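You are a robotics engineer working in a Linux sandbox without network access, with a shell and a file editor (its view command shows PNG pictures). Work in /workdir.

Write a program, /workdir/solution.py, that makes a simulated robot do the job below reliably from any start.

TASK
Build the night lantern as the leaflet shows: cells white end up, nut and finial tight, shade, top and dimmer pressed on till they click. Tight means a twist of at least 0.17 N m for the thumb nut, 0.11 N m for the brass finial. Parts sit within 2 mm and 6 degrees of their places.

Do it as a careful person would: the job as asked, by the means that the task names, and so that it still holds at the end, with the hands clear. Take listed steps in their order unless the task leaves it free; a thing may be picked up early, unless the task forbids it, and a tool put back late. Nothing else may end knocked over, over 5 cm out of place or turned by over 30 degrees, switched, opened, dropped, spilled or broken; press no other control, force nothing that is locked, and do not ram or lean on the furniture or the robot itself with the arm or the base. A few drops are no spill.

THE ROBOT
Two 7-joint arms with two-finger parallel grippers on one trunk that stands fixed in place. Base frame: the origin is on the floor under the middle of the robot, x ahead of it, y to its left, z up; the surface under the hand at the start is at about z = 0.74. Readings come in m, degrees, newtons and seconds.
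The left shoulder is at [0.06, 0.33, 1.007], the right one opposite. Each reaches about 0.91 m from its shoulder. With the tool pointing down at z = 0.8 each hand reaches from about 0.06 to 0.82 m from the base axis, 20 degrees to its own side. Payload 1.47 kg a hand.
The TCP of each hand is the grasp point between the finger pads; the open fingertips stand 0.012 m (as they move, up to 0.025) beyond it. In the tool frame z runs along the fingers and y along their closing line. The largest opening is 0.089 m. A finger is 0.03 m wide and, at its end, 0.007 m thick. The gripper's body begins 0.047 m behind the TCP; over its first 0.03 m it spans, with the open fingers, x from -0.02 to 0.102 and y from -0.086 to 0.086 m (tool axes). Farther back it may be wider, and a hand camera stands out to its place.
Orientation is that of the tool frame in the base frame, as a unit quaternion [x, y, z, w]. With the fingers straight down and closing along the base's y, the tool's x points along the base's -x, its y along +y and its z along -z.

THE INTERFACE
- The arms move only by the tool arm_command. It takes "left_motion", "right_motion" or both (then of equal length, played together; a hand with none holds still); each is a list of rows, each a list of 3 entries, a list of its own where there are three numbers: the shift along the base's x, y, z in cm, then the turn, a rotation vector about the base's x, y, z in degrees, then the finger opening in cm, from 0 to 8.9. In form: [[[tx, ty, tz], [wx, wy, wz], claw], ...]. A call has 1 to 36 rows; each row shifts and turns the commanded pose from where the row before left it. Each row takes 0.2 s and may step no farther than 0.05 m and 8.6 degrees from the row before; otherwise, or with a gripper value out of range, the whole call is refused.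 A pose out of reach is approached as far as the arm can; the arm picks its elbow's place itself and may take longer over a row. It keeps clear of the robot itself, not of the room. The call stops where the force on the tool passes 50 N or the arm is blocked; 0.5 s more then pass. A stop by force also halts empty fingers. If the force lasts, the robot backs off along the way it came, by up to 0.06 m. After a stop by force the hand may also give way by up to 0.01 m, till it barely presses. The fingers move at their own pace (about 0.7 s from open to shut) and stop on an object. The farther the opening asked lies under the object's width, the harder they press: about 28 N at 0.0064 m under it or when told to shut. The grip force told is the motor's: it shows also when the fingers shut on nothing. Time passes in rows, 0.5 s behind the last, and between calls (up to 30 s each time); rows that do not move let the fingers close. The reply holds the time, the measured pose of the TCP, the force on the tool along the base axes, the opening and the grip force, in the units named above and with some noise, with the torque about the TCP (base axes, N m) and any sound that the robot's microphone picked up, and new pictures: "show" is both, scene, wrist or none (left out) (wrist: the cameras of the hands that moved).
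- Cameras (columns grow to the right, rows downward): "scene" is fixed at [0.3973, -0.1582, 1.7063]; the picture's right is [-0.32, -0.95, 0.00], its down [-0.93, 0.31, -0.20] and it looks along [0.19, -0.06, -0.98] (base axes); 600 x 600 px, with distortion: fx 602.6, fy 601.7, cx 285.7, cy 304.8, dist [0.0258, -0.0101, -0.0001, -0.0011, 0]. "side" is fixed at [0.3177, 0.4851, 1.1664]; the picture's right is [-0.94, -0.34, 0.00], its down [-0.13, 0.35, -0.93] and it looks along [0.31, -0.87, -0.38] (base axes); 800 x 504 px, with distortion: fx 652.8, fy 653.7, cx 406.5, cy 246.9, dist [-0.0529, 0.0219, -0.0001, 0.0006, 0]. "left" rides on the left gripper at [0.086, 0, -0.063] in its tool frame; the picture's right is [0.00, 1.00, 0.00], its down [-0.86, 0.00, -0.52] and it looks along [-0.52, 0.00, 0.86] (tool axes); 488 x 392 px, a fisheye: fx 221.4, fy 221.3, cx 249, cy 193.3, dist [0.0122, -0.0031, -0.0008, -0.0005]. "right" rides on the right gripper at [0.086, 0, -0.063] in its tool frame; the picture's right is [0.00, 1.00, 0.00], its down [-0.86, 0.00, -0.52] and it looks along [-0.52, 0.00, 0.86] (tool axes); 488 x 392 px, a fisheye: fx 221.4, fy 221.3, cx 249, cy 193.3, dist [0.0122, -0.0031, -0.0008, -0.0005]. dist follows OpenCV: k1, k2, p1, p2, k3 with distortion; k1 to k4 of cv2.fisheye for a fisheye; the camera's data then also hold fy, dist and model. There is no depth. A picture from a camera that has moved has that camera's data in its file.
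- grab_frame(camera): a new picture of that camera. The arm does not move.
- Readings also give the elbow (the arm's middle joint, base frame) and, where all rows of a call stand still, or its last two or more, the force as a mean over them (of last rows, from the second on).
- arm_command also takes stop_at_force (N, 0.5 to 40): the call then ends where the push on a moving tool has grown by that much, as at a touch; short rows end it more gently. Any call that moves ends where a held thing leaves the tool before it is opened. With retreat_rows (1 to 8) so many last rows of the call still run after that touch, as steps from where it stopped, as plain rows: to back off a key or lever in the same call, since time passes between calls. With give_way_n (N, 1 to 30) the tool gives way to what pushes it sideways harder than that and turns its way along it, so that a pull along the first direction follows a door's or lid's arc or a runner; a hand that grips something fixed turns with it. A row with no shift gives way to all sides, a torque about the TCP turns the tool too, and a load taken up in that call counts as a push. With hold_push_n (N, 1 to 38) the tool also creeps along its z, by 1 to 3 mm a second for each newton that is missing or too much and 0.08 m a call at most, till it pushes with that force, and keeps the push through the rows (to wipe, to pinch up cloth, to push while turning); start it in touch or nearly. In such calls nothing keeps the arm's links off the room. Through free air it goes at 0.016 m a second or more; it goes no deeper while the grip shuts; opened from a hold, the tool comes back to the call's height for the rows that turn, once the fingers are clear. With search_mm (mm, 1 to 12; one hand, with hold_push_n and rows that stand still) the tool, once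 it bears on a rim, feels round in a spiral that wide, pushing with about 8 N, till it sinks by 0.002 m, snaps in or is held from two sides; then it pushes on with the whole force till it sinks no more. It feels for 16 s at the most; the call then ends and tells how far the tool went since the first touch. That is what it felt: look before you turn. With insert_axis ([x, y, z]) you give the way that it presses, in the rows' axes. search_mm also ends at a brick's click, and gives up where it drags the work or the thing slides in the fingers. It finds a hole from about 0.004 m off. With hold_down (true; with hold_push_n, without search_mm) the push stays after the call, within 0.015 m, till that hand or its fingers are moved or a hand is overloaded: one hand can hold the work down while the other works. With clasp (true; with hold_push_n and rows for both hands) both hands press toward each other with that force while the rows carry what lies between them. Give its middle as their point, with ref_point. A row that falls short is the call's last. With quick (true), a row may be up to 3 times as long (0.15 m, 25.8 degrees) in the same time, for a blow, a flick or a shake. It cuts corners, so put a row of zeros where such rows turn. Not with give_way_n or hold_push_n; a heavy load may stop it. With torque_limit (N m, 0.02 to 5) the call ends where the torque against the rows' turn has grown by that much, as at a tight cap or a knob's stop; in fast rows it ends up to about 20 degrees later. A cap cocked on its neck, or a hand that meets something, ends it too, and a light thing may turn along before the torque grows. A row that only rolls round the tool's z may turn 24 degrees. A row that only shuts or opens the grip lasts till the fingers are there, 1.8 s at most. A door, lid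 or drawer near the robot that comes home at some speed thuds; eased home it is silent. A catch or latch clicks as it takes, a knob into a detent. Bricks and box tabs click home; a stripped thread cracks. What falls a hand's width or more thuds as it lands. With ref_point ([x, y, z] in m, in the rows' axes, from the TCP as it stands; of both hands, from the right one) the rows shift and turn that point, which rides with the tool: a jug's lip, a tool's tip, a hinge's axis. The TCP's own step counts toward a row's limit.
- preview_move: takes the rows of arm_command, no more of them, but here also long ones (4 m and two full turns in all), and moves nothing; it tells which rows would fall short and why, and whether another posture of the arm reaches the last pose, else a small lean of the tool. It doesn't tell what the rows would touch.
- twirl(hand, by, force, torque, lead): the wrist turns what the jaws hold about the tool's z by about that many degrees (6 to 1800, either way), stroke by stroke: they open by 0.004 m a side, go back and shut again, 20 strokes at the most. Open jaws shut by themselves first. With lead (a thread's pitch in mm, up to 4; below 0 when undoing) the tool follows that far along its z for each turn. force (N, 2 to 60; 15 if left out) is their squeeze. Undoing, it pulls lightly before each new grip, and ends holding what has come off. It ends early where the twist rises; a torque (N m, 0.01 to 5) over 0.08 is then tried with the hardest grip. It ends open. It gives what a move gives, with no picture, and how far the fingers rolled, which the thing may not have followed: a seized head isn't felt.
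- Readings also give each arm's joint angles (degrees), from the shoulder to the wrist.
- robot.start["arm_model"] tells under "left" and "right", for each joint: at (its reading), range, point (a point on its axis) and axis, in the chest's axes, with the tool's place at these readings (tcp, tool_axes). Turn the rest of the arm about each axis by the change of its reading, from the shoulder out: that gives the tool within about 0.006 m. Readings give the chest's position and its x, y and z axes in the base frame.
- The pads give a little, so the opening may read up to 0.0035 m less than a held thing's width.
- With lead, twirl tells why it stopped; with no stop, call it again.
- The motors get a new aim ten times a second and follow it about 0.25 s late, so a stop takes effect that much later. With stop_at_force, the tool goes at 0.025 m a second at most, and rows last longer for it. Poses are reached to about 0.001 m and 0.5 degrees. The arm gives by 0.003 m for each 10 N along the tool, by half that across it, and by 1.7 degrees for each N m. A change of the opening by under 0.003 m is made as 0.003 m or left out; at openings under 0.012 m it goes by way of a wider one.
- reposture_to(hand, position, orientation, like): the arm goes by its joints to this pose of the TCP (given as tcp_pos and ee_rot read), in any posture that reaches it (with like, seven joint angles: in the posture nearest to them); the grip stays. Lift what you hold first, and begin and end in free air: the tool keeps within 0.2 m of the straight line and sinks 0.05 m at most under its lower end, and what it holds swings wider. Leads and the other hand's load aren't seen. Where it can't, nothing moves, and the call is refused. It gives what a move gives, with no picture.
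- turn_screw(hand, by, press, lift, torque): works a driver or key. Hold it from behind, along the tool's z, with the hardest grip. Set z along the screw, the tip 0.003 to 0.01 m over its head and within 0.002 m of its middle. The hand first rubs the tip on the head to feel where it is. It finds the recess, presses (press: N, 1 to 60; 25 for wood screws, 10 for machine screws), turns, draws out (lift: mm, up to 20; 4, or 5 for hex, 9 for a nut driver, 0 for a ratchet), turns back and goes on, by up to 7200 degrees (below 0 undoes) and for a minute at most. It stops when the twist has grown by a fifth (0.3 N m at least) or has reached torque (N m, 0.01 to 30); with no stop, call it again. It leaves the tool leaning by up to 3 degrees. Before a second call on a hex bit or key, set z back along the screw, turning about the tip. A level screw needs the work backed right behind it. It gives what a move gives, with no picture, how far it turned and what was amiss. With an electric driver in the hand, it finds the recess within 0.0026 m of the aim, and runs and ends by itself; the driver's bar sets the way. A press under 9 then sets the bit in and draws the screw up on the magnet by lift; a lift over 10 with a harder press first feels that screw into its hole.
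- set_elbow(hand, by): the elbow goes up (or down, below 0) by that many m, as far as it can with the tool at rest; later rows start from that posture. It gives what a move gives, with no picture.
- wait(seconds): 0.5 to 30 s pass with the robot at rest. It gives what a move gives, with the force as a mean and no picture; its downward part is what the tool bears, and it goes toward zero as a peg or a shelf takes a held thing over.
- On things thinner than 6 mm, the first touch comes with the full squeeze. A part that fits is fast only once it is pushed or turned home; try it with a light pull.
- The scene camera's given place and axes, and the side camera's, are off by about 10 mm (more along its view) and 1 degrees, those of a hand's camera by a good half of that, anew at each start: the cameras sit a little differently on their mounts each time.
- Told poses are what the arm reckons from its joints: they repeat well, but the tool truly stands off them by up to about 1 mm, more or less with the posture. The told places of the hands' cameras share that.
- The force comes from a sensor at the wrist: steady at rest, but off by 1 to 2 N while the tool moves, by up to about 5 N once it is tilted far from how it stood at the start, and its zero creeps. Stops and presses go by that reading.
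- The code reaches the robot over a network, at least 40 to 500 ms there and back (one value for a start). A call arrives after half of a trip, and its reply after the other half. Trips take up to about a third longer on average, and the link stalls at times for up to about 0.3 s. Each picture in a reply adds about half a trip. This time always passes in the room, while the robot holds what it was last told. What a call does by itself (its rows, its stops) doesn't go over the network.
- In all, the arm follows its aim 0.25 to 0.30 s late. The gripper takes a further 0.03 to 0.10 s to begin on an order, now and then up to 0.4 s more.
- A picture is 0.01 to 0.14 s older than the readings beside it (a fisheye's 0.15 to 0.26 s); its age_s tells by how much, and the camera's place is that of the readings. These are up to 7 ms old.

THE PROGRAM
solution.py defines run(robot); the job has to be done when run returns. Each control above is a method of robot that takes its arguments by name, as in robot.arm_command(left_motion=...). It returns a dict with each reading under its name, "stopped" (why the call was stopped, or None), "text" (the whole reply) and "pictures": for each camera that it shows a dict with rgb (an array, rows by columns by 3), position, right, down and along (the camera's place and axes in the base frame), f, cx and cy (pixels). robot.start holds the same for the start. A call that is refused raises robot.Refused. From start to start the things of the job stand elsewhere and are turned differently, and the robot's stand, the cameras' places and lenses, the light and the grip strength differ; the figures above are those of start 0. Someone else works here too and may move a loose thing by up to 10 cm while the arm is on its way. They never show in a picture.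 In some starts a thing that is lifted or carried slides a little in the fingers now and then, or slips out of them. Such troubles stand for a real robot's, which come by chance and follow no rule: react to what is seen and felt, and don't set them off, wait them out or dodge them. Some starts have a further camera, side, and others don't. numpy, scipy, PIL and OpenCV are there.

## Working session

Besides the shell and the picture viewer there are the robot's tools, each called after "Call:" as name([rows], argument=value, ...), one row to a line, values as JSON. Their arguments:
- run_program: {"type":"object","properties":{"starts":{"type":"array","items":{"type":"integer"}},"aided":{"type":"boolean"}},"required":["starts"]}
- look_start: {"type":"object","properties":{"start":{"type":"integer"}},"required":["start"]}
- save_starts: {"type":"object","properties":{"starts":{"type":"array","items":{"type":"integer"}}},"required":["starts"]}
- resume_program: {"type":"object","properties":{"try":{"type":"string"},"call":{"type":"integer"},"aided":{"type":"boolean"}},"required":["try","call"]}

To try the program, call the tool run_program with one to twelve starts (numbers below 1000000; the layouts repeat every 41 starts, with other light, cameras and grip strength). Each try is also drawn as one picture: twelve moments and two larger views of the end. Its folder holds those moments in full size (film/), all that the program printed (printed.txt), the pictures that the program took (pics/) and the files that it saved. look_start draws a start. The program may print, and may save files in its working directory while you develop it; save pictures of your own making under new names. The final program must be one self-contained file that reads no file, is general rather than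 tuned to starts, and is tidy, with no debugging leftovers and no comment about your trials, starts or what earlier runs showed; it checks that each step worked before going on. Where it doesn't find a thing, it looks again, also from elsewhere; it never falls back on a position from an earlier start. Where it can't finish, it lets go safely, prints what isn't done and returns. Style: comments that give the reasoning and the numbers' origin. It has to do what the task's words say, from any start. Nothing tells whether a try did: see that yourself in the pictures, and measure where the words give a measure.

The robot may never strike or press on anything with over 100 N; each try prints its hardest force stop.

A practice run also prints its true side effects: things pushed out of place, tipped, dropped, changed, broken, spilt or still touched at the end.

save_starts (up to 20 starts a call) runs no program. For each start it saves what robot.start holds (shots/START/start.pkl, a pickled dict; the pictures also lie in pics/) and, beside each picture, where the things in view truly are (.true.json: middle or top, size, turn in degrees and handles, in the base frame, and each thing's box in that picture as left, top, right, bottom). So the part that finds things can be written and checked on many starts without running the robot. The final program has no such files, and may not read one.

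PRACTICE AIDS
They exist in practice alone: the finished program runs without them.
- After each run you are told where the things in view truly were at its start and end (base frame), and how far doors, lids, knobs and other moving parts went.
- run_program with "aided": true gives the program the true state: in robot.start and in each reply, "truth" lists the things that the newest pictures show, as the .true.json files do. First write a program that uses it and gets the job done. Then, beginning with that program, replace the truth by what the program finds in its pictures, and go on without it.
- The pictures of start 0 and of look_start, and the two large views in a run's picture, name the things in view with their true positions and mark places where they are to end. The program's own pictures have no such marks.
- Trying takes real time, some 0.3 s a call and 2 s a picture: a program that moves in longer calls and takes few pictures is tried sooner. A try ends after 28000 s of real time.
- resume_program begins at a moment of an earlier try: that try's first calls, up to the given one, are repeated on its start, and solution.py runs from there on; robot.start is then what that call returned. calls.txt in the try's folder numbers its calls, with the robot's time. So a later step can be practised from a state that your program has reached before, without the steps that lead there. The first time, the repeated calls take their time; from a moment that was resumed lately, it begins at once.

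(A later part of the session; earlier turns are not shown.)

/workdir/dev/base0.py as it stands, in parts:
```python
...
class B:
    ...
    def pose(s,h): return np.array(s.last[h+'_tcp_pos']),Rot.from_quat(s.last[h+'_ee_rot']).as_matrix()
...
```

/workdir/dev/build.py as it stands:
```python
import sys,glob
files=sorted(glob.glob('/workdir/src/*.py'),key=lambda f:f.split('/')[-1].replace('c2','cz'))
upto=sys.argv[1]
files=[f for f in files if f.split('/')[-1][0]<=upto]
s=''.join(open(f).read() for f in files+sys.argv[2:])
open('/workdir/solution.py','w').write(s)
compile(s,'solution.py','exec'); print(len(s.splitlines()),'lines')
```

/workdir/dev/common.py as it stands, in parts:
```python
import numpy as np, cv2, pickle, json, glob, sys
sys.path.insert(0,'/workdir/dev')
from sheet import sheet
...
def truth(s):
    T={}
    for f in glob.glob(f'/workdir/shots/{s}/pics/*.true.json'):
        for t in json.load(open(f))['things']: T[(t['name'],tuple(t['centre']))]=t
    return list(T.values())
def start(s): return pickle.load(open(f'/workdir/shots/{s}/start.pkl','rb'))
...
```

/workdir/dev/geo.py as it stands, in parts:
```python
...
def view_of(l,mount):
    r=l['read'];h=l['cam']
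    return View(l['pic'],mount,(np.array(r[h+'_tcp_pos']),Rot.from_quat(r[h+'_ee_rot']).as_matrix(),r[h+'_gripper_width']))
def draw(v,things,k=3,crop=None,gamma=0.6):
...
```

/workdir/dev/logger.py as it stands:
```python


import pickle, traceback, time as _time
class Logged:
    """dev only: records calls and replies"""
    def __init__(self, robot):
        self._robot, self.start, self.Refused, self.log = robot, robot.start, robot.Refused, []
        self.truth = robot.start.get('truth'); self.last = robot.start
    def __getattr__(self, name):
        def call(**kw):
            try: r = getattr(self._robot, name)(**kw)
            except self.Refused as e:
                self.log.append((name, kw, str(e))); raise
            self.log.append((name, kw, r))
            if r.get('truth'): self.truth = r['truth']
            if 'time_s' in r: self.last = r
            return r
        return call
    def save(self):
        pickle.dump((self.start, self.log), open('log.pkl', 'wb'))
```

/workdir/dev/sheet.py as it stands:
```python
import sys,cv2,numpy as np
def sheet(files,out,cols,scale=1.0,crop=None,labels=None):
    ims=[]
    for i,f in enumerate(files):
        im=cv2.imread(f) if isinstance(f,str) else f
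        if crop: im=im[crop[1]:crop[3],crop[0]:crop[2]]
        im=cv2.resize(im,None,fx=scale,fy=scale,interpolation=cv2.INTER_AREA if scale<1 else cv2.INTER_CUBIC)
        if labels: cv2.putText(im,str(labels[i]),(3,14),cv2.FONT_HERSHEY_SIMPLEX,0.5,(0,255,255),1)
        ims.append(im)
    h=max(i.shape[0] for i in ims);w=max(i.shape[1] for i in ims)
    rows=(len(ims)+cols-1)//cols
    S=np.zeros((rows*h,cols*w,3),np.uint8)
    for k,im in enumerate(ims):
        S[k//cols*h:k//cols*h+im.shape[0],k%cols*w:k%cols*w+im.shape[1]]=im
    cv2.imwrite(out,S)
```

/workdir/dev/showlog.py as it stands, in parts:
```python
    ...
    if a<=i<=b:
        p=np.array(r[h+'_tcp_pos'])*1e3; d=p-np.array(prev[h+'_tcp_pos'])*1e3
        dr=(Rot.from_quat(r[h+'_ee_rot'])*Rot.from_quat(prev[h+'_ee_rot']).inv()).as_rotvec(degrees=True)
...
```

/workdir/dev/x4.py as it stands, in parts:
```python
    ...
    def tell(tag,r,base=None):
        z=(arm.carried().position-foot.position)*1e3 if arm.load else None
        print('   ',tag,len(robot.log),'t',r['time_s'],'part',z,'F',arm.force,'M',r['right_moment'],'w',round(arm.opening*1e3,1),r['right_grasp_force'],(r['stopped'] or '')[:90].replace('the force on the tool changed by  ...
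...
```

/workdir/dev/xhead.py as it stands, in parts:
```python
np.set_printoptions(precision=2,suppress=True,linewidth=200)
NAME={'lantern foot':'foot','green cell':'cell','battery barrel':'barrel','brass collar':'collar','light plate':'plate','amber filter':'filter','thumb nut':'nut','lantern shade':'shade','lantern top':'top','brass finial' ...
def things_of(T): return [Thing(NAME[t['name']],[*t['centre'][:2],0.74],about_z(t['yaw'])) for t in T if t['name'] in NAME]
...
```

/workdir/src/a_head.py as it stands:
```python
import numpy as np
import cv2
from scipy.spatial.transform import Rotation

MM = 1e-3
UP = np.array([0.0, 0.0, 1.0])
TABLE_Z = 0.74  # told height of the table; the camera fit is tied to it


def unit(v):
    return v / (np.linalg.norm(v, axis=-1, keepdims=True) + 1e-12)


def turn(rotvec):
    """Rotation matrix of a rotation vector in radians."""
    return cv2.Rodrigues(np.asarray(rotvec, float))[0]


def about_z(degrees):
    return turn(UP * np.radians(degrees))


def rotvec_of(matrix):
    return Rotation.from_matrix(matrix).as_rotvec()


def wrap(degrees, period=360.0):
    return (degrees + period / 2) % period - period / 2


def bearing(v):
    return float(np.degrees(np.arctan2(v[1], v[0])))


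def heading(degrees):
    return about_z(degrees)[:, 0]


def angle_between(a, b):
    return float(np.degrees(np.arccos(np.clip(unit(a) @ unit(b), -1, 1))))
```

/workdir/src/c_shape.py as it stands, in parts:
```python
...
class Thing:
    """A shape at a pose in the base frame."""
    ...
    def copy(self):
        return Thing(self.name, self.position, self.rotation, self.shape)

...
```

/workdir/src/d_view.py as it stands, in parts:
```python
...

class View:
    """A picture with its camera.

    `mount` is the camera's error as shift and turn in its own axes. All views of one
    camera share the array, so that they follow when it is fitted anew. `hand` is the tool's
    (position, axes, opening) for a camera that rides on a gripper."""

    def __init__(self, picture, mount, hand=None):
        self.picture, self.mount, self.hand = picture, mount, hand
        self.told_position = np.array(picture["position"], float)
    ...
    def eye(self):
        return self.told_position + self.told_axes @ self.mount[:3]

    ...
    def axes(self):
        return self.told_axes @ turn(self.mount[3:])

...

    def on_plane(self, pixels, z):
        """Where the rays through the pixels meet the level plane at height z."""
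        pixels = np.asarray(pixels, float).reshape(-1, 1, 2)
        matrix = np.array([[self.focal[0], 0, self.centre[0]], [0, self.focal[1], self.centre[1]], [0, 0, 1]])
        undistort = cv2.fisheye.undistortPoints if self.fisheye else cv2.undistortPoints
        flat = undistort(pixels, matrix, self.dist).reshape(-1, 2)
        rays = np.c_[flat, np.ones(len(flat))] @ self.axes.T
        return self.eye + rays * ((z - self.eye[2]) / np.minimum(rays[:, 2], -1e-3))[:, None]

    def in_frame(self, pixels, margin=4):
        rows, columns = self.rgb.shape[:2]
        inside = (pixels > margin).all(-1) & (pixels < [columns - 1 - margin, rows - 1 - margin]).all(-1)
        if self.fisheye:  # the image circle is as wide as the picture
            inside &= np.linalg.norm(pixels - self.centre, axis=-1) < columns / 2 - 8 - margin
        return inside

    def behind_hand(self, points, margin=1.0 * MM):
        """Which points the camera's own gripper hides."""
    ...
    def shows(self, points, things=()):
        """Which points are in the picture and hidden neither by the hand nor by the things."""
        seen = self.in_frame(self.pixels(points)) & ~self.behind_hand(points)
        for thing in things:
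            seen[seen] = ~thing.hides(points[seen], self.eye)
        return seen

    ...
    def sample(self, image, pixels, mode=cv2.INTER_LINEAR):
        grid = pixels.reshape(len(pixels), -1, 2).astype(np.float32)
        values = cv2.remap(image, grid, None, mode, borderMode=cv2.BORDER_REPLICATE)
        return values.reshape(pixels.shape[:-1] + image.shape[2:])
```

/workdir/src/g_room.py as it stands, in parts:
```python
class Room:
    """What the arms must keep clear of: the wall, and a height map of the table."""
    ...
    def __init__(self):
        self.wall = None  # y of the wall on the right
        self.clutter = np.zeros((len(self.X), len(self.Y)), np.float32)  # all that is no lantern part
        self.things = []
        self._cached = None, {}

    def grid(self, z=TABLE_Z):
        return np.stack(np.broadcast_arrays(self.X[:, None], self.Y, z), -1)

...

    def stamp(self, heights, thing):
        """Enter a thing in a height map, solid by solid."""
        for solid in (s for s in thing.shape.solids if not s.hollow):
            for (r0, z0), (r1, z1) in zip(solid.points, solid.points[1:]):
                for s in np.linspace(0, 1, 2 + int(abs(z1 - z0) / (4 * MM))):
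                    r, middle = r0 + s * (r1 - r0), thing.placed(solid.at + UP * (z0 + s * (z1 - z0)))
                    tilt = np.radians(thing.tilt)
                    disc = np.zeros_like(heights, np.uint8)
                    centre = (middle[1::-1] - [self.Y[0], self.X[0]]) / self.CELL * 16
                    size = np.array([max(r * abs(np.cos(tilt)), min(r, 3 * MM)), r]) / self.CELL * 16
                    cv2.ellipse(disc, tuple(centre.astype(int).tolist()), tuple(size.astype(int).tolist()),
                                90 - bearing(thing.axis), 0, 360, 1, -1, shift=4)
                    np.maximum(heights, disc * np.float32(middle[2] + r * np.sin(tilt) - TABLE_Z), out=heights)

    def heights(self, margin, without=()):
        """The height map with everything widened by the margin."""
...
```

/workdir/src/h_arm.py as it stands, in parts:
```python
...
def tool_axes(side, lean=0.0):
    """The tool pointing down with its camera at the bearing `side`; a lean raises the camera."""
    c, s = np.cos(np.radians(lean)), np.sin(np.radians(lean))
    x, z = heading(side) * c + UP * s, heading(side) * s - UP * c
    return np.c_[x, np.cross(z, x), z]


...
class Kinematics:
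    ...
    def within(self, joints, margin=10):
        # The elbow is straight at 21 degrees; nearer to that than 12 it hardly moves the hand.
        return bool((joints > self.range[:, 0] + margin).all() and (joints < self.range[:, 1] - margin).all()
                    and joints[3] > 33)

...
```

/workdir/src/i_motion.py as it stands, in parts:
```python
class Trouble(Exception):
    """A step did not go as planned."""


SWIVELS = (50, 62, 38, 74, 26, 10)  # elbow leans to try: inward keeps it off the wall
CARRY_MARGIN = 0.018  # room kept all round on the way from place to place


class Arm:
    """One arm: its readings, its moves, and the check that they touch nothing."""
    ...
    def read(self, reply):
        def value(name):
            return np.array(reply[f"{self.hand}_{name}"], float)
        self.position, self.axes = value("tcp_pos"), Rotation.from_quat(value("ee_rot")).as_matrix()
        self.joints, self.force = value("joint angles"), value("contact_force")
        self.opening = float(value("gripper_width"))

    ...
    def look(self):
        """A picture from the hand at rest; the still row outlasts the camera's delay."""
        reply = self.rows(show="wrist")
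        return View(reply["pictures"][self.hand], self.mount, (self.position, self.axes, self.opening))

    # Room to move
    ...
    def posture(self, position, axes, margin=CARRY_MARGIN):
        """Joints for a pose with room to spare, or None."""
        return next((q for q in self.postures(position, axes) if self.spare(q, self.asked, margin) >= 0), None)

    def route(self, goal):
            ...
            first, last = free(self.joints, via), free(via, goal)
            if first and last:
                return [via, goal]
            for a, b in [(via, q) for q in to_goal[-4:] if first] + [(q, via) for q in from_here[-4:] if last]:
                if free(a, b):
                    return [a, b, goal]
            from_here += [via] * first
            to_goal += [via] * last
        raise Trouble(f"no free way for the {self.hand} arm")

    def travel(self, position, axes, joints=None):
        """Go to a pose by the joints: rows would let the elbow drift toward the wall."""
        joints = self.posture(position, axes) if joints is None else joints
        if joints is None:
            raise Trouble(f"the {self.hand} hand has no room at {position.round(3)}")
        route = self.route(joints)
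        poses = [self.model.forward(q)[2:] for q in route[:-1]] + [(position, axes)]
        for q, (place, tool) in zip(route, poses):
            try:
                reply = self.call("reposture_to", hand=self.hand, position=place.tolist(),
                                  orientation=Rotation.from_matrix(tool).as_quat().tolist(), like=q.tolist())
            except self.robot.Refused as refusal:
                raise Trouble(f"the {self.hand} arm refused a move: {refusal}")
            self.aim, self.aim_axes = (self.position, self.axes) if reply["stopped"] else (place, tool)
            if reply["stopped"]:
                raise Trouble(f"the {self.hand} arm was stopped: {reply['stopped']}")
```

View /workdir/view/a.png

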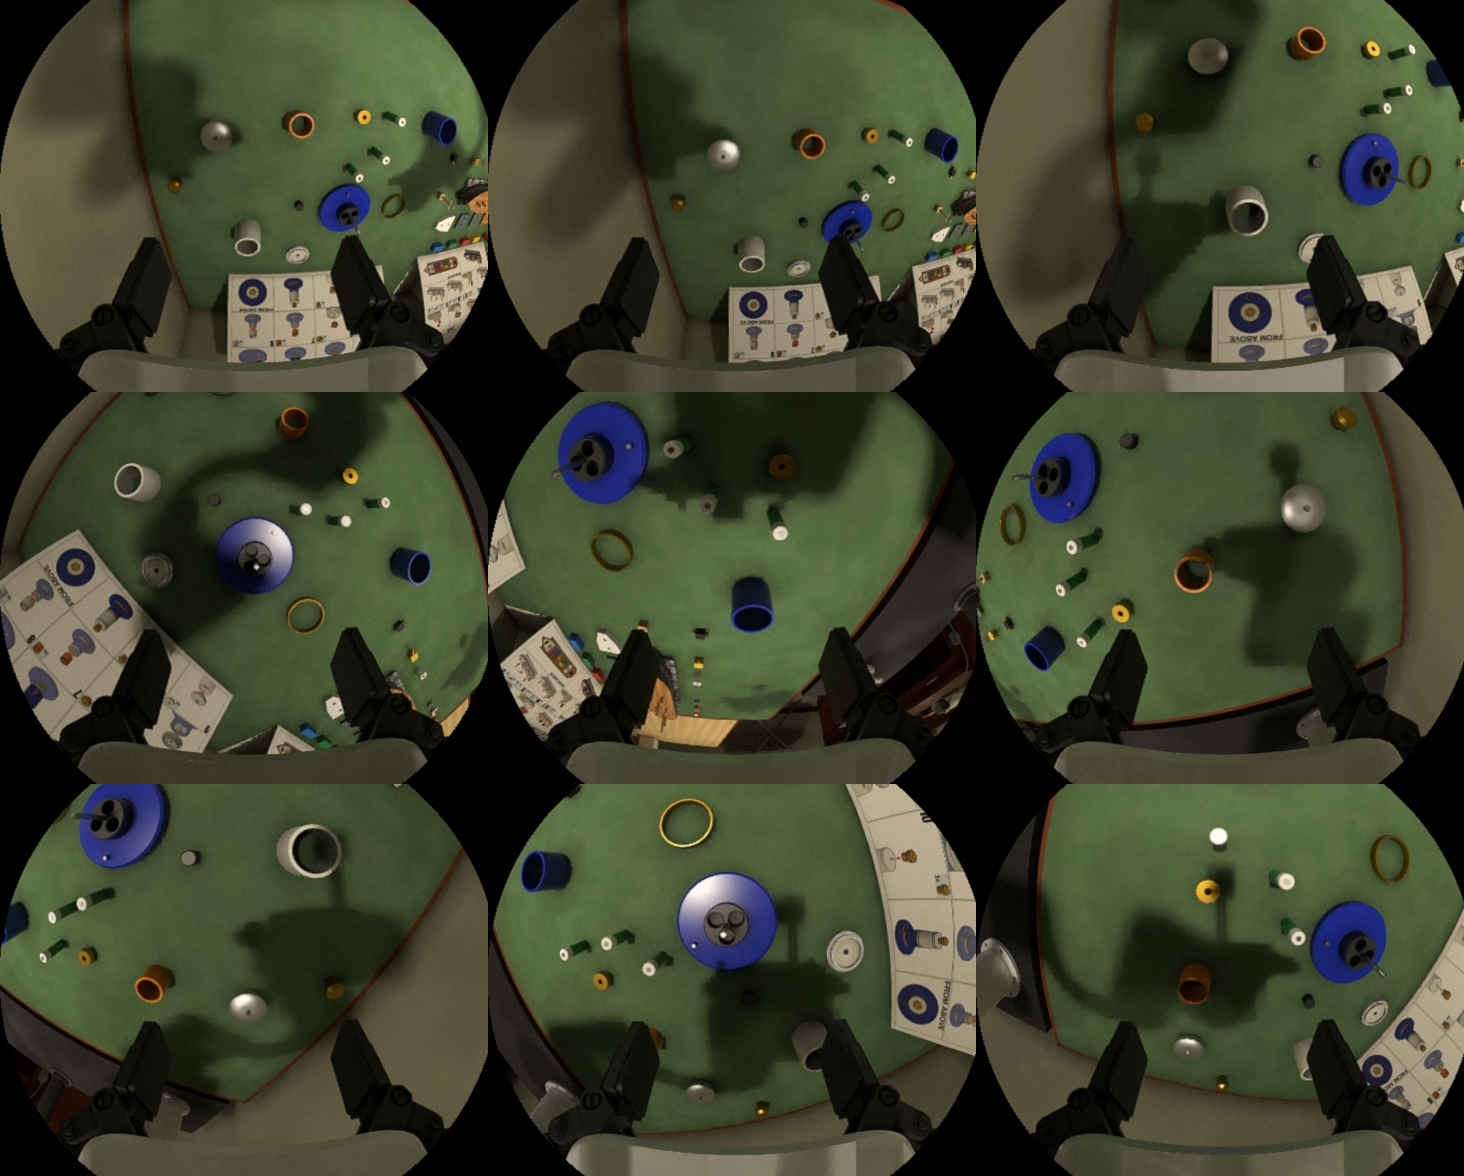

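```bash
cd /workdir; python3 - <<'E'
import sys; sys.path.insert(0,'dev')
from common import *
np.set_printoptions(precision=2,suppress=True,linewidth=200)
for s in range(0,30,2):
    st=start(s); out=[]
    for c in ('scene','right'):
        im=cv2.GaussianBlur(st['pictures'][c]['rgb'].astype(np.float32),(0,0),1.0).reshape(-1,3)
        m=(im[:,1]>1.12*im[:,0])&(im[:,1]>1.15*im[:,2])&(im[:,1]>8)
        g=im[m]; med=np.median(g,0); o=[med]
        for lo,hi in((0.1,0.3),(0.3,0.6),(0.6,1),(1,2)):
            k=g[(g[:,1]>lo*med[1])&(g[:,1]<hi*med[1])]
            if len(k)>200: o.append(np.r_[np.median(k[:,[0,2]]/k[:,[1]],0)])
        k=g[g[:,1]>0.6*med[1]]; t=med/np.linalg.norm(med); r=np.linalg.norm(k-np.outer(k@t,t),axis=1)/np.linalg.norm(k,axis=1)
        out.append(' '.join(map(str,o))+' p95 %.3f'%np.percentile(r,95))
    print(s,' | '.join(out))
E
```

```text
0 [71.6  89.52 57.32] [0.8  0.47] [0.79 0.6 ] [0.8  0.63] [0.8  0.64] p95 0.021 | [73.3  93.66 59.87] [0.81 0.51] [0.77 0.59] [0.78 0.63] [0.78 0.64] p95 0.026
2 [70.6  86.43 54.51] [0.82 0.6 ] [0.82 0.62] [0.82 0.63] p95 0.018 | [69.31 86.87 55.98] [0.78 0.49] [0.79 0.6 ] [0.8  0.64] [0.8  0.64] p95 0.023
4 [68.96 88.36 58.26] [0.76 0.54] [0.77 0.63] [0.78 0.65] [0.78 0.66] p95 0.021 | [74.2  99.48 66.16] [0.85 0.7 ] [0.73 0.63] [0.74 0.66] [0.74 0.66] p95 0.035
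6 [71.99 93.33 62.03] [0.68 0.4 ] [0.76 0.63] [0.77 0.66] [0.77 0.66] p95 0.017 | [60.45 79.97 50.91] [0.85 0.61] [0.74 0.59] [0.75 0.63] [0.75 0.63] p95 0.033
8 [72.04 93.34 61.17] [0.74 0.5 ] [0.77 0.63] [0.77 0.65] [0.77 0.65] p95 0.022 | [72.22 92.06 58.05] [0.8  0.45] [0.78 0.59] [0.78 0.63] [0.78 0.63] p95 0.022
10 [59.88 74.18 46.16] [0.72 0.51] [0.79 0.57] [0.81 0.61] [0.81 0.63] p95 0.022 | [76.47 95.09 60.82] [0.79 0.53] [0.8  0.59] [0.8  0.63] [0.8  0.64] p95 0.021
12 [65.09 84.96 56.79] [0.69 0.46] [0.76 0.64] [0.76 0.66] [0.77 0.67] p95 0.025 | [68.83 91.07 60.97] [0.84 0.65] [0.74 0.64] [0.75 0.66] [0.75 0.67] p95 0.029
14 [58.02 73.01 45.63] [0.8  0.54] [0.79 0.58] [0.79 0.62] [0.79 0.63] p95 0.021 | [79.11 99.93 63.21] [0.78 0.59] [0.79 0.63] [0.79 0.63] p95 0.020
16 [72.68 92.48 57.87] [0.72 0.4 ] [0.78 0.6 ] [0.78 0.62] [0.79 0.63] p95 0.019 | [59.35 75.61 46.93] [0.77 0.48] [0.77 0.57] [0.78 0.61] [0.78 0.62] p95 0.024
18 [53.15 68.4  43.62] [0.78 0.57] [0.75 0.59] [0.77 0.62] [0.77 0.64] p95 0.028 | [65.52 83.12 53.77] [0.84 0.58] [0.77 0.6 ] [0.78 0.64] [0.78 0.64] p95 0.027
20 [74.33 99.87 67.39] [0.76 0.67] [0.74 0.67] [0.74 0.68] p95 0.017 | [ 87.24 114.32  75.75] [0.86 0.67] [0.76 0.64] [0.76 0.66] [0.76 0.66] p95 0.030
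22 [71.94 94.65 62.24] [0.74 0.61] [0.76 0.64] [0.76 0.65] [0.76 0.66] p95 0.017 | [71.93 88.58 54.22] [0.8  0.56] [0.81 0.6 ] [0.81 0.61] p95 0.024
24 [69.18 90.89 58.56] [0.69 0.44] [0.75 0.62] [0.76 0.64] [0.76 0.64] p95 0.024 | [71.7  93.85 61.14] [0.84 0.61] [0.75 0.62] [0.76 0.64] [0.76 0.65] p95 0.027
26 [60.32 78.19 48.62] [0.69 0.38] [0.76 0.58] [0.77 0.61] [0.77 0.62] p95 0.023 | [63.23 80.93 51.14] [0.8  0.51] [0.76 0.58] [0.78 0.62] [0.78 0.63] p95 0.028
28 [61.63 80.35 52.55] [0.71 0.47] [0.75 0.6 ] [0.76 0.64] [0.76 0.66] p95 0.031 | [75.39 95.77 62.66] [0.79 0.59] [0.78 0.61] [0.79 0.65] [0.78 0.65] p95 0.024
```

```bash
cd /workdir; python3 - <<'E'
s=open('src/d_view.py').read()
old=s[s.index("    def on_plane(self"):s.index("    def in_frame(self")]
new='''    def rays(self, pixels):
        pixels = np.asarray(pixels, float).reshape(-1, 1, 2)
        matrix = np.array([[self.focal[0], 0, self.centre[0]], [0, self.focal[1], self.centre[1]], [0, 0, 1]])
        undistort = cv2.fisheye.undistortPoints if self.fisheye else cv2.undistortPoints
        flat = undistort(pixels, matrix, self.dist).reshape(-1, 2)
        return np.c_[flat, np.ones(len(flat))] @ self.axes.T

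    def on_plane(self, pixels, z):
        """Where the rays through the pixels meet the level plane at height z."""
        rays = self.rays(pixels)
        return self.eye + rays * ((z - self.eye[2]) / np.minimum(rays[:, 2], -1e-3))[:, None]

'''
s=s.replace(old,new)
s=s.rstrip('\n')+'''

    @cached_property
    def clear(self):
        """The part of the picture that shows the room, not the hand or the lens's rim."""
        rows, columns = self.rgb.shape[:2]
        pixels = np.stack(np.meshgrid(np.arange(1.5, columns, 4), np.arange(1.5, rows, 4)), -1)
        hidden = self.behind_hand(self.eye + self.rays(pixels), margin=3 * MM).reshape(pixels.shape[:2])
        return cv2.resize(np.float32(self.in_frame(pixels) & ~hidden), (columns, rows))

    @cached_property
    def colours(self):
        """The picture with the light's colour and strength taken out, as the mat shows them."""
        rgb = cv2.GaussianBlur(self.rgb, (0, 0), 0.8)
        red, green, blue = cv2.split(rgb)
        mat = rgb[(green > 1.12 * red) & (green > 1.15 * blue) & (green > 15)]
        lit = mat[mat[:, 1] >= np.median(mat[:, 1])] if len(mat) > 100 else MAT[None]
        return rgb * np.float32(MAT / np.median(lit, axis=0))

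    @cached_property
    def mat(self):
        """Where the picture surely shows the mat: within 0.06 rad of its hue, and not too dark to tell."""
        return np.float32((unit(self.colours) @ unit(MAT) > np.cos(0.06)) & (self.colours[..., 1] > 20)) * self.clear


'''
s=s.replace('''class View:
''','''MAT = np.array([70.0, 90.0, 58.0])  # the mat's red, green and blue where it is well lit


class View:
''')
open('src/d_view.py','w').write(s)
s=open('src/a_head.py').read()
s=s.replace("import numpy as np\n","from functools import cached_property\n\nimport numpy as np\n")
open('src/a_head.py','w').write(s)
s=open('src/g_room.py').read()
s=s.replace('''    def stamp(self''','''    def chart(self, views, doubt=0.0):
        """Map the wall and the clutter: what no view shows as mat is taken to be in the way."""
        mat = np.zeros(self.clutter.shape, np.uint8)
        for view in views:
            mat |= view.sample(view.mat, view.pixels(self.grid())) > 0.5
        mat = cv2.morphologyEx(mat, cv2.MORPH_OPEN, np.ones((3, 3), np.uint8))
        _, labels, stats, _ = cv2.connectedComponentsWithStats(mat)
        mat = labels == 1 + np.argmax(stats[1:, cv2.CC_STAT_AREA])
        # Things hide bits of the mat's edges, so the edge is where most of the outermost cells lie.
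        right = np.percentile(self.Y[mat.argmax(1)][mat.any(1)], 25)
        near = np.percentile(self.X[mat.argmax(0)][mat.any(0)], 25)
        self.wall = right - 0.013 + doubt  # a wooden rim lies between mat and wall
        free = mat | (self.X[:, None] < near + 0.01) | (self.Y < right + 0.006)
        depth = cv2.distanceTransform(np.uint8(~free), cv2.DIST_L2, 5) * self.CELL
        # Heights are not measured: the leaflets rise at 54 degrees to 0.27 m, and small things are at most 0.07 m tall.
        self.clutter = np.float32(np.clip(1.5 * depth, 0.07, 0.28) * ~free)

    def stamp(self''')
open('src/g_room.py','w').write(s)
s=open('src/h_arm.py').read()
s=s.replace('''        # The elbow is straight at 21 degrees; nearer to that than 12 it hardly moves the hand.
''','''        # The elbow is straight at 21 degrees, and within 12 of that it hardly moves the hand;
        # folded beyond 162 the robot refuses the pose.
''').replace("and joints[3] > 33)","and 33 < joints[3] < 162)")
open('src/h_arm.py','w').write(s)
E
cat > dev/lib.py <<'E'
import sys,glob; sys.path.insert(0,'/workdir/dev')
from common import *
for _f in sorted(glob.glob('/workdir/src/*.py'),key=lambda f:f.split('/')[-1].replace('c2','cz')):
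    exec(compile(open(_f).read(),_f,'exec'))
np.set_printoptions(precision=2,suppress=True,linewidth=200)
NAME={'lantern foot':'foot','green cell':'cell','battery barrel':'barrel','brass collar':'collar','light plate':'plate','amber filter':'filter','thumb nut':'nut','lantern shade':'shade','lantern top':'top','brass finial':'finial','dimmer cap':'dimmer'}
def things_of(T): return [Thing(NAME[t['name']],[*t['centre'][:2],0.74],about_z(t['yaw'])) for t in T if t['name'] in NAME]
def true_wall(s): return [t for t in truth(s) if t['name'] in('anchor winch','foremast')][0]['centre'][1]-0.665
def hand_of(r,h): return (np.array(r[h+'_tcp_pos']),Rotation.from_quat(r[h+'_ee_rot']).as_matrix(),r[h+'_gripper_width'])
def room_picture(room):
    h=room.heights(0); im=cv2.applyColorMap(np.uint8(np.clip(h/0.28,0,1)**0.5*255),cv2.COLORMAP_VIRIDIS)
    im[:,int((room.wall-room.Y[0])/room.CELL)]=(0,0,255)
    return im[::-1,::-1].copy()
class FakeRobot:
    class Refused(Exception): pass
    def __init__(self,s): self.start=start(s)
E
python3 - <<'E'
import sys; sys.path.insert(0,'/workdir/dev')
from lib import *
import time
ims=[];out=[]
for s in range(30):
    st=start(s); t0=time.time(); room=Room()
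    views=[View(st['pictures'][h],np.zeros(6),hand_of(st,h)) for h in('left','right')]
    room.chart(views); out.append(round((room.wall-true_wall(s))*1e3)); 
    if s<12: ims.append(room_picture(room))
print(out,time.time()-t0)
sheet(ims,'/workdir/view/a.png',4,0.6)
E
```

```text
[-7, 9, 1, 7, 5, 1, -5, 9, -33, 7, 3, 7, 7, 5, 1, 5, 1, -3, 1, 11, 5, -7, -3, 11, 13, -17, 5, 7, -11, 11] 0.1493837833404541
```

View /workdir/view/a.png

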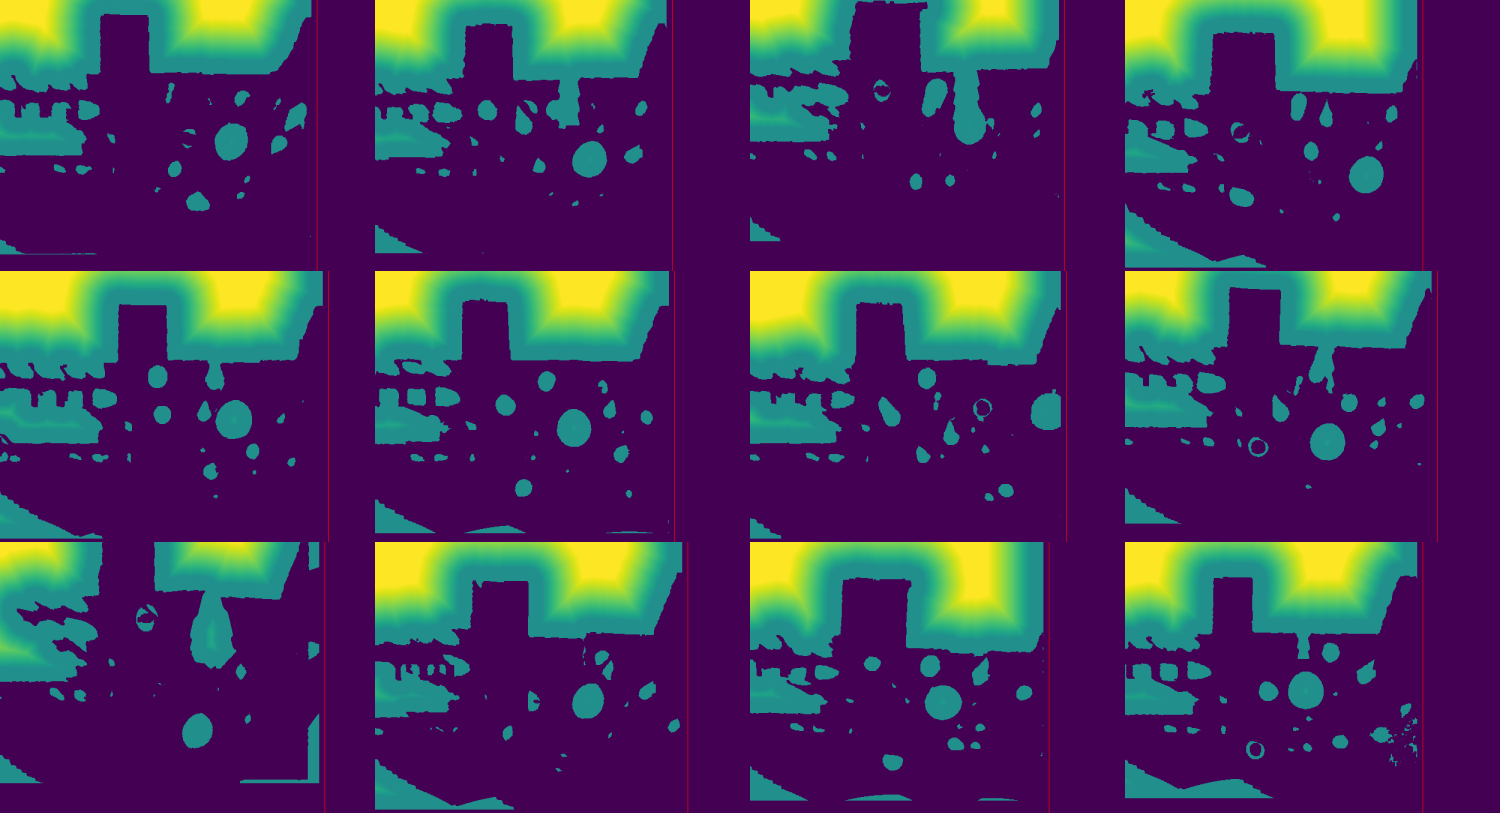

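```bash
cd /workdir; python3 - <<'E'
s=open('src/g_room.py').read()
old=s[s.index("    def chart(self"):s.index("    def stamp(self")]
new='''    def chart(self, views, doubt=0.0):
        """Map the wall and the clutter: what no view shows as mat is taken to be in the way."""
        mat, grid = np.zeros(self.clutter.shape, np.uint8), self.grid()
        for view in views:
            steep = unit(view.eye - grid)[..., 2] > 0.5  # flatter rays magnify the camera's error
            mat |= (view.sample(view.mat, view.pixels(grid)) > 0.5) & steep
        mat = cv2.morphologyEx(mat, cv2.MORPH_OPEN, np.ones((3, 3), np.uint8))
        _, labels, stats, _ = cv2.connectedComponentsWithStats(mat)
        mat = labels == 1 + np.argmax(stats[1:, cv2.CC_STAT_AREA])
        # Things hide bits of the mat's edges, so an edge is where the outermost quarter of it lies.
        right = np.percentile(self.Y[mat.argmax(1)][mat.any(1)], 25)
        self.front = np.percentile(self.X[mat.argmax(0)][mat.any(0)], 25)
        self.wall = right - 0.013 + doubt  # a wooden rim lies between mat and wall
        free = mat | (self.X[:, None] < self.front + 0.01) | (self.Y < right + 0.006)
        # Heights are not measured. The leaflets lean back at 54 degrees up to 0.27 m, and
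        # the small things of the other kit are less than 0.07 m tall.
        depth = self.X[:, None] - np.maximum.accumulate(np.where(free, self.X[:, None], 0))
        self.clutter = np.float32(np.clip(1.5 * depth, 0.07, 0.28) * ~free)

'''
s=s.replace(old,new).replace("        self.wall = None  # y of the wall on the right\n","        self.wall = self.front = None  # y of the wall on the right, x of the mat's near edge\n")
open('src/g_room.py','w').write(s)
E
cat > /tmp/cover.py <<'E'
import sys; sys.path.insert(0,'/workdir/dev')
from lib import *
out=[]
for s in range(30):
    st=start(s); room=Room()
    views=[View(st['pictures'][h],np.zeros(6),hand_of(st,h)) for h in('left','right')]
    room.chart(views); w=[t for t in truth(s) if t['name']=='foremast']
    out.append((round((room.wall-true_wall(s))*1e3),round((room.front-(w[0]['centre'][0]-0.1))*1e3) if w else None))
print(out)
st=start(0); p0=st['pictures']['right']; pos0,ax0,_=hand_of(st,'right'); v0=View(p0,np.zeros(6),(pos0,ax0,0.089))
def virt(pos,ax):
    p=dict(p0); R=ax@ax0.T; p['position']=pos+R@(np.array(p0['position'])-pos0)
    for k in('right','down','along'): p[k]=R@np.array(p0[k])
    return View(p,np.zeros(6),(pos,ax,0.089))
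X,Y=np.meshgrid(np.arange(-0.21,0.2101,0.035),np.arange(-0.31,0.3101,0.031),indexing='ij'); P=np.stack([X,Y,0*X+0.75],-1).reshape(-1,3)
for a,b,z,lean in[(0.15,0.2,0.92,20),(0.15,0.22,0.92,10),(0.13,0.2,0.9,15),(0.15,0.22,0.9,25)]:
    n=0; dmin=9
    for side in(180,225,270,315,0,45,90,120):
        h=heading(side); h=h/np.abs(h).max()**0.5
        ax=tool_axes(side,lean); eye=np.r_[h[0]*a,h[1]*b,0]; pos=eye-ax@[0.086,0,-0.063]; pos[2]=z
        v=virt(pos,ax); d=np.linalg.norm(P-v.eye,axis=1); ok=v.shows(P); n=n+(ok&(d<0.38)); dmin=np.minimum(dmin,np.where(ok,d,9))
    print(a,b,z,lean,'max nearest',dmin.max()); print(n.reshape(X.shape)[::-2,::-1])
E
python3 /tmp/cover.py
```

```text
[(-7, -281), (9, -277), (1, -287), (7, -275), (5, -275), (1, -257), (-5, -275), (9, -275), (9, -287), (7, -275), (3, -245), (7, -237), (7, -275), (5, -275), (1, -275), (5, -281), (1, -269), (-3, -277), (1, -275), (11, -249), (5, -281), (-3, -287), (-3, -275), (11, -275), (13, -277), (-11, -285), (5, -275), (7, -275), (-11, -275), (11, -275)]
0.15 0.2 0.92 20 max nearest 0.31478915006266645
[[2 2 3 3 3 3 3 4 4 4 3 4 4 4 3 3 3 3 3 2 2]
 [3 3 4 4 4 3 3 3 2 3 1 2 2 3 3 3 3 4 3 2 2]
 [3 3 4 4 4 4 5 5 6 7 8 8 6 5 4 3 3 4 4 3 3]
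 [3 3 3 5 3 3 3 5 8 8 8 8 8 5 3 3 3 5 3 3 3]
 [3 3 4 4 3 3 4 5 6 7 8 7 7 5 4 3 3 4 4 3 3]
 [2 2 3 4 3 3 3 3 2 2 1 2 2 3 3 3 3 4 4 2 2]
 [2 2 3 3 3 3 3 4 4 4 3 4 3 3 3 3 3 3 3 2 2]]
0.15 0.22 0.92 10 max nearest 0.33675198356514036
[[1 3 3 3 3 3 3 3 4 4 3 4 4 3 3 3 3 3 3 3 1]
 [3 4 4 4 4 4 3 4 4 4 3 3 4 5 3 3 3 4 4 4 2]
 [3 3 4 4 4 4 4 5 5 7 8 8 5 5 4 4 4 4 4 3 3]
 [3 3 3 5 5 5 5 5 8 8 8 8 8 5 5 5 5 5 3 3 3]
 [3 3 4 4 4 4 4 5 5 7 8 7 5 5 4 4 4 4 4 3 3]
 [2 4 4 4 3 3 3 5 4 3 3 3 3 4 3 3 4 4 4 4 2]
 [1 3 3 3 3 3 3 3 4 4 3 4 3 3 3 3 3 3 3 3 1]]
0.13 0.2 0.9 15 max nearest 0.3327795088730325
[[1 3 4 4 4 4 4 4 4 4 4 4 4 4 3 3 3 3 3 2 1]
 [3 4 4 4 4 4 5 5 4 5 5 5 5 5 5 3 4 4 4 4 3]
 [3 4 4 5 4 4 4 5 7 7 8 7 7 5 4 3 4 5 4 4 3]
 [3 3 5 5 5 5 3 8 8 8 8 8 8 8 3 5 5 5 5 3 3]
 [3 4 4 5 4 3 4 5 7 7 8 7 7 5 4 3 4 5 4 4 3]
 [3 4 4 4 4 3 5 5 5 5 4 4 4 4 4 3 4 4 4 4 3]
 [1 3 3 3 3 3 3 4 4 4 4 4 4 3 3 3 3 3 3 2 1]]
0.15 0.22 0.9 25 max nearest 0.2953765649339473
[[2 3 3 4 4 3 3 4 4 3 3 3 4 4 3 3 3 3 3 3 2]
 [3 4 4 4 4 3 2 2 3 3 1 1 2 3 2 3 3 4 4 4 2]
 [3 4 4 4 3 3 4 5 5 7 7 7 5 5 4 3 3 3 4 4 3]
 [3 3 5 5 3 3 3 5 5 8 8 8 5 5 3 3 3 5 5 3 3]
 [3 4 4 3 3 3 4 5 5 7 6 7 6 5 4 3 3 3 4 4 3]
 [2 4 4 4 3 3 2 3 1 1 1 2 2 3 2 3 3 4 4 4 2]
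 [2 3 3 3 3 3 3 4 4 3 3 3 3 3 3 3 3 3 3 3 2]]
```

```bash
cd /workdir; cat > src/j_survey.py <<'E'


CAMERA = np.array([0.086, 0.0, -0.063])  # the hand camera in the tool frame, as told


class Scout:
    """Takes the right hand's camera round the table and keeps the room's map up to date."""

    def __init__(self, arm):
        self.arm, self.room = arm, arm.room

    def view_from(self, eye, side, lean=0.0):
        """A picture from `eye` or, where the arm has no room there, from higher up and nearer to the middle."""
        arm, axes = self.arm, tool_axes(side, lean)
        for retreat in np.arange(0, 0.2, 0.015):
            position = eye + retreat * (unit((self.middle - eye) * [1, 1, 0]) + UP * 0.6) - axes @ CAMERA
            joints = arm.posture(position, axes)
            if joints is not None:
                try:
                    arm.travel(position, axes, joints)
                    return arm.look()
                except NoWay:
                    continue
        return None

    @property
    def middle(self):
        """The middle of the clear part of the mat, between the wall, the leaflet and the other kit."""
        return np.array([self.room.front + 0.355, self.room.wall + 0.34, TABLE_Z])

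    def tour(self, spread=1.0):
        """Pictures from all round the kit, looking inward: each spot shows in three or more."""
        middle = self.middle
        for side in (180, 225, 270, 315, 0, 45, 90, 118):  # the wrist cannot turn through 150
            way = heading(side) / np.abs(heading(side)).max() ** 0.5
            view = self.view_from(middle + way * [0.15, 0.21, 0] * spread + UP * 0.25, side, lean=15)
            if view is not None:
                yield view
E
python3 - <<'E'
s=open('/workdir/src/i_motion.py').read()
s=s.replace('''    """A step did not go as planned."""
''','''    """A step did not go as planned."""


class NoWay(Trouble):
    """The arm has no way to a pose; it has touched nothing."""
''')
s=s.replace('raise Trouble(f"no free way','raise NoWay(f"no free way').replace('raise Trouble(f"the {self.hand} hand has no room','raise NoWay(f"the {self.hand} hand has no room').replace('raise Trouble(f"the {self.hand} arm refused','raise NoWay(f"the {self.hand} arm refused')
s=s.replace('''        reply = self.rows(show="wrist")
        return View(reply["pictures"][self.hand], self.mount, (self.position, self.axes, self.opening))
''','''        return self.view_in(self.rows(show="wrist"))

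    def view_in(self, reply):
        return View(reply["pictures"][self.hand], self.mount, (self.position, self.axes, self.opening))
''')
open('/workdir/src/i_motion.py','w').write(s)
E
cat > dev/x5.py <<'E'

def job(robot):
    room=Room(); arm=Arm(robot,'right',room); left=Arm(robot,'left',room); arm.other,left.other=left,arm
    first=[a.view_in(robot.start) for a in(arm,left)]; room.chart(first,0.015)
    left.travel(np.array([0.33,0.42,1.08]),tool_axes(270))
    scout=Scout(arm); views=[]
    for v in scout.tour():
        views.append(v); room.chart(first+views,0.015); print(v.eye,arm.joints,robot.last['time_s'],len(robot.log))
    print(len(views),'views')
E
python3 dev/build.py j dev/logger.py dev/xhead.py dev/x5.py
```

```text
948 lines
```

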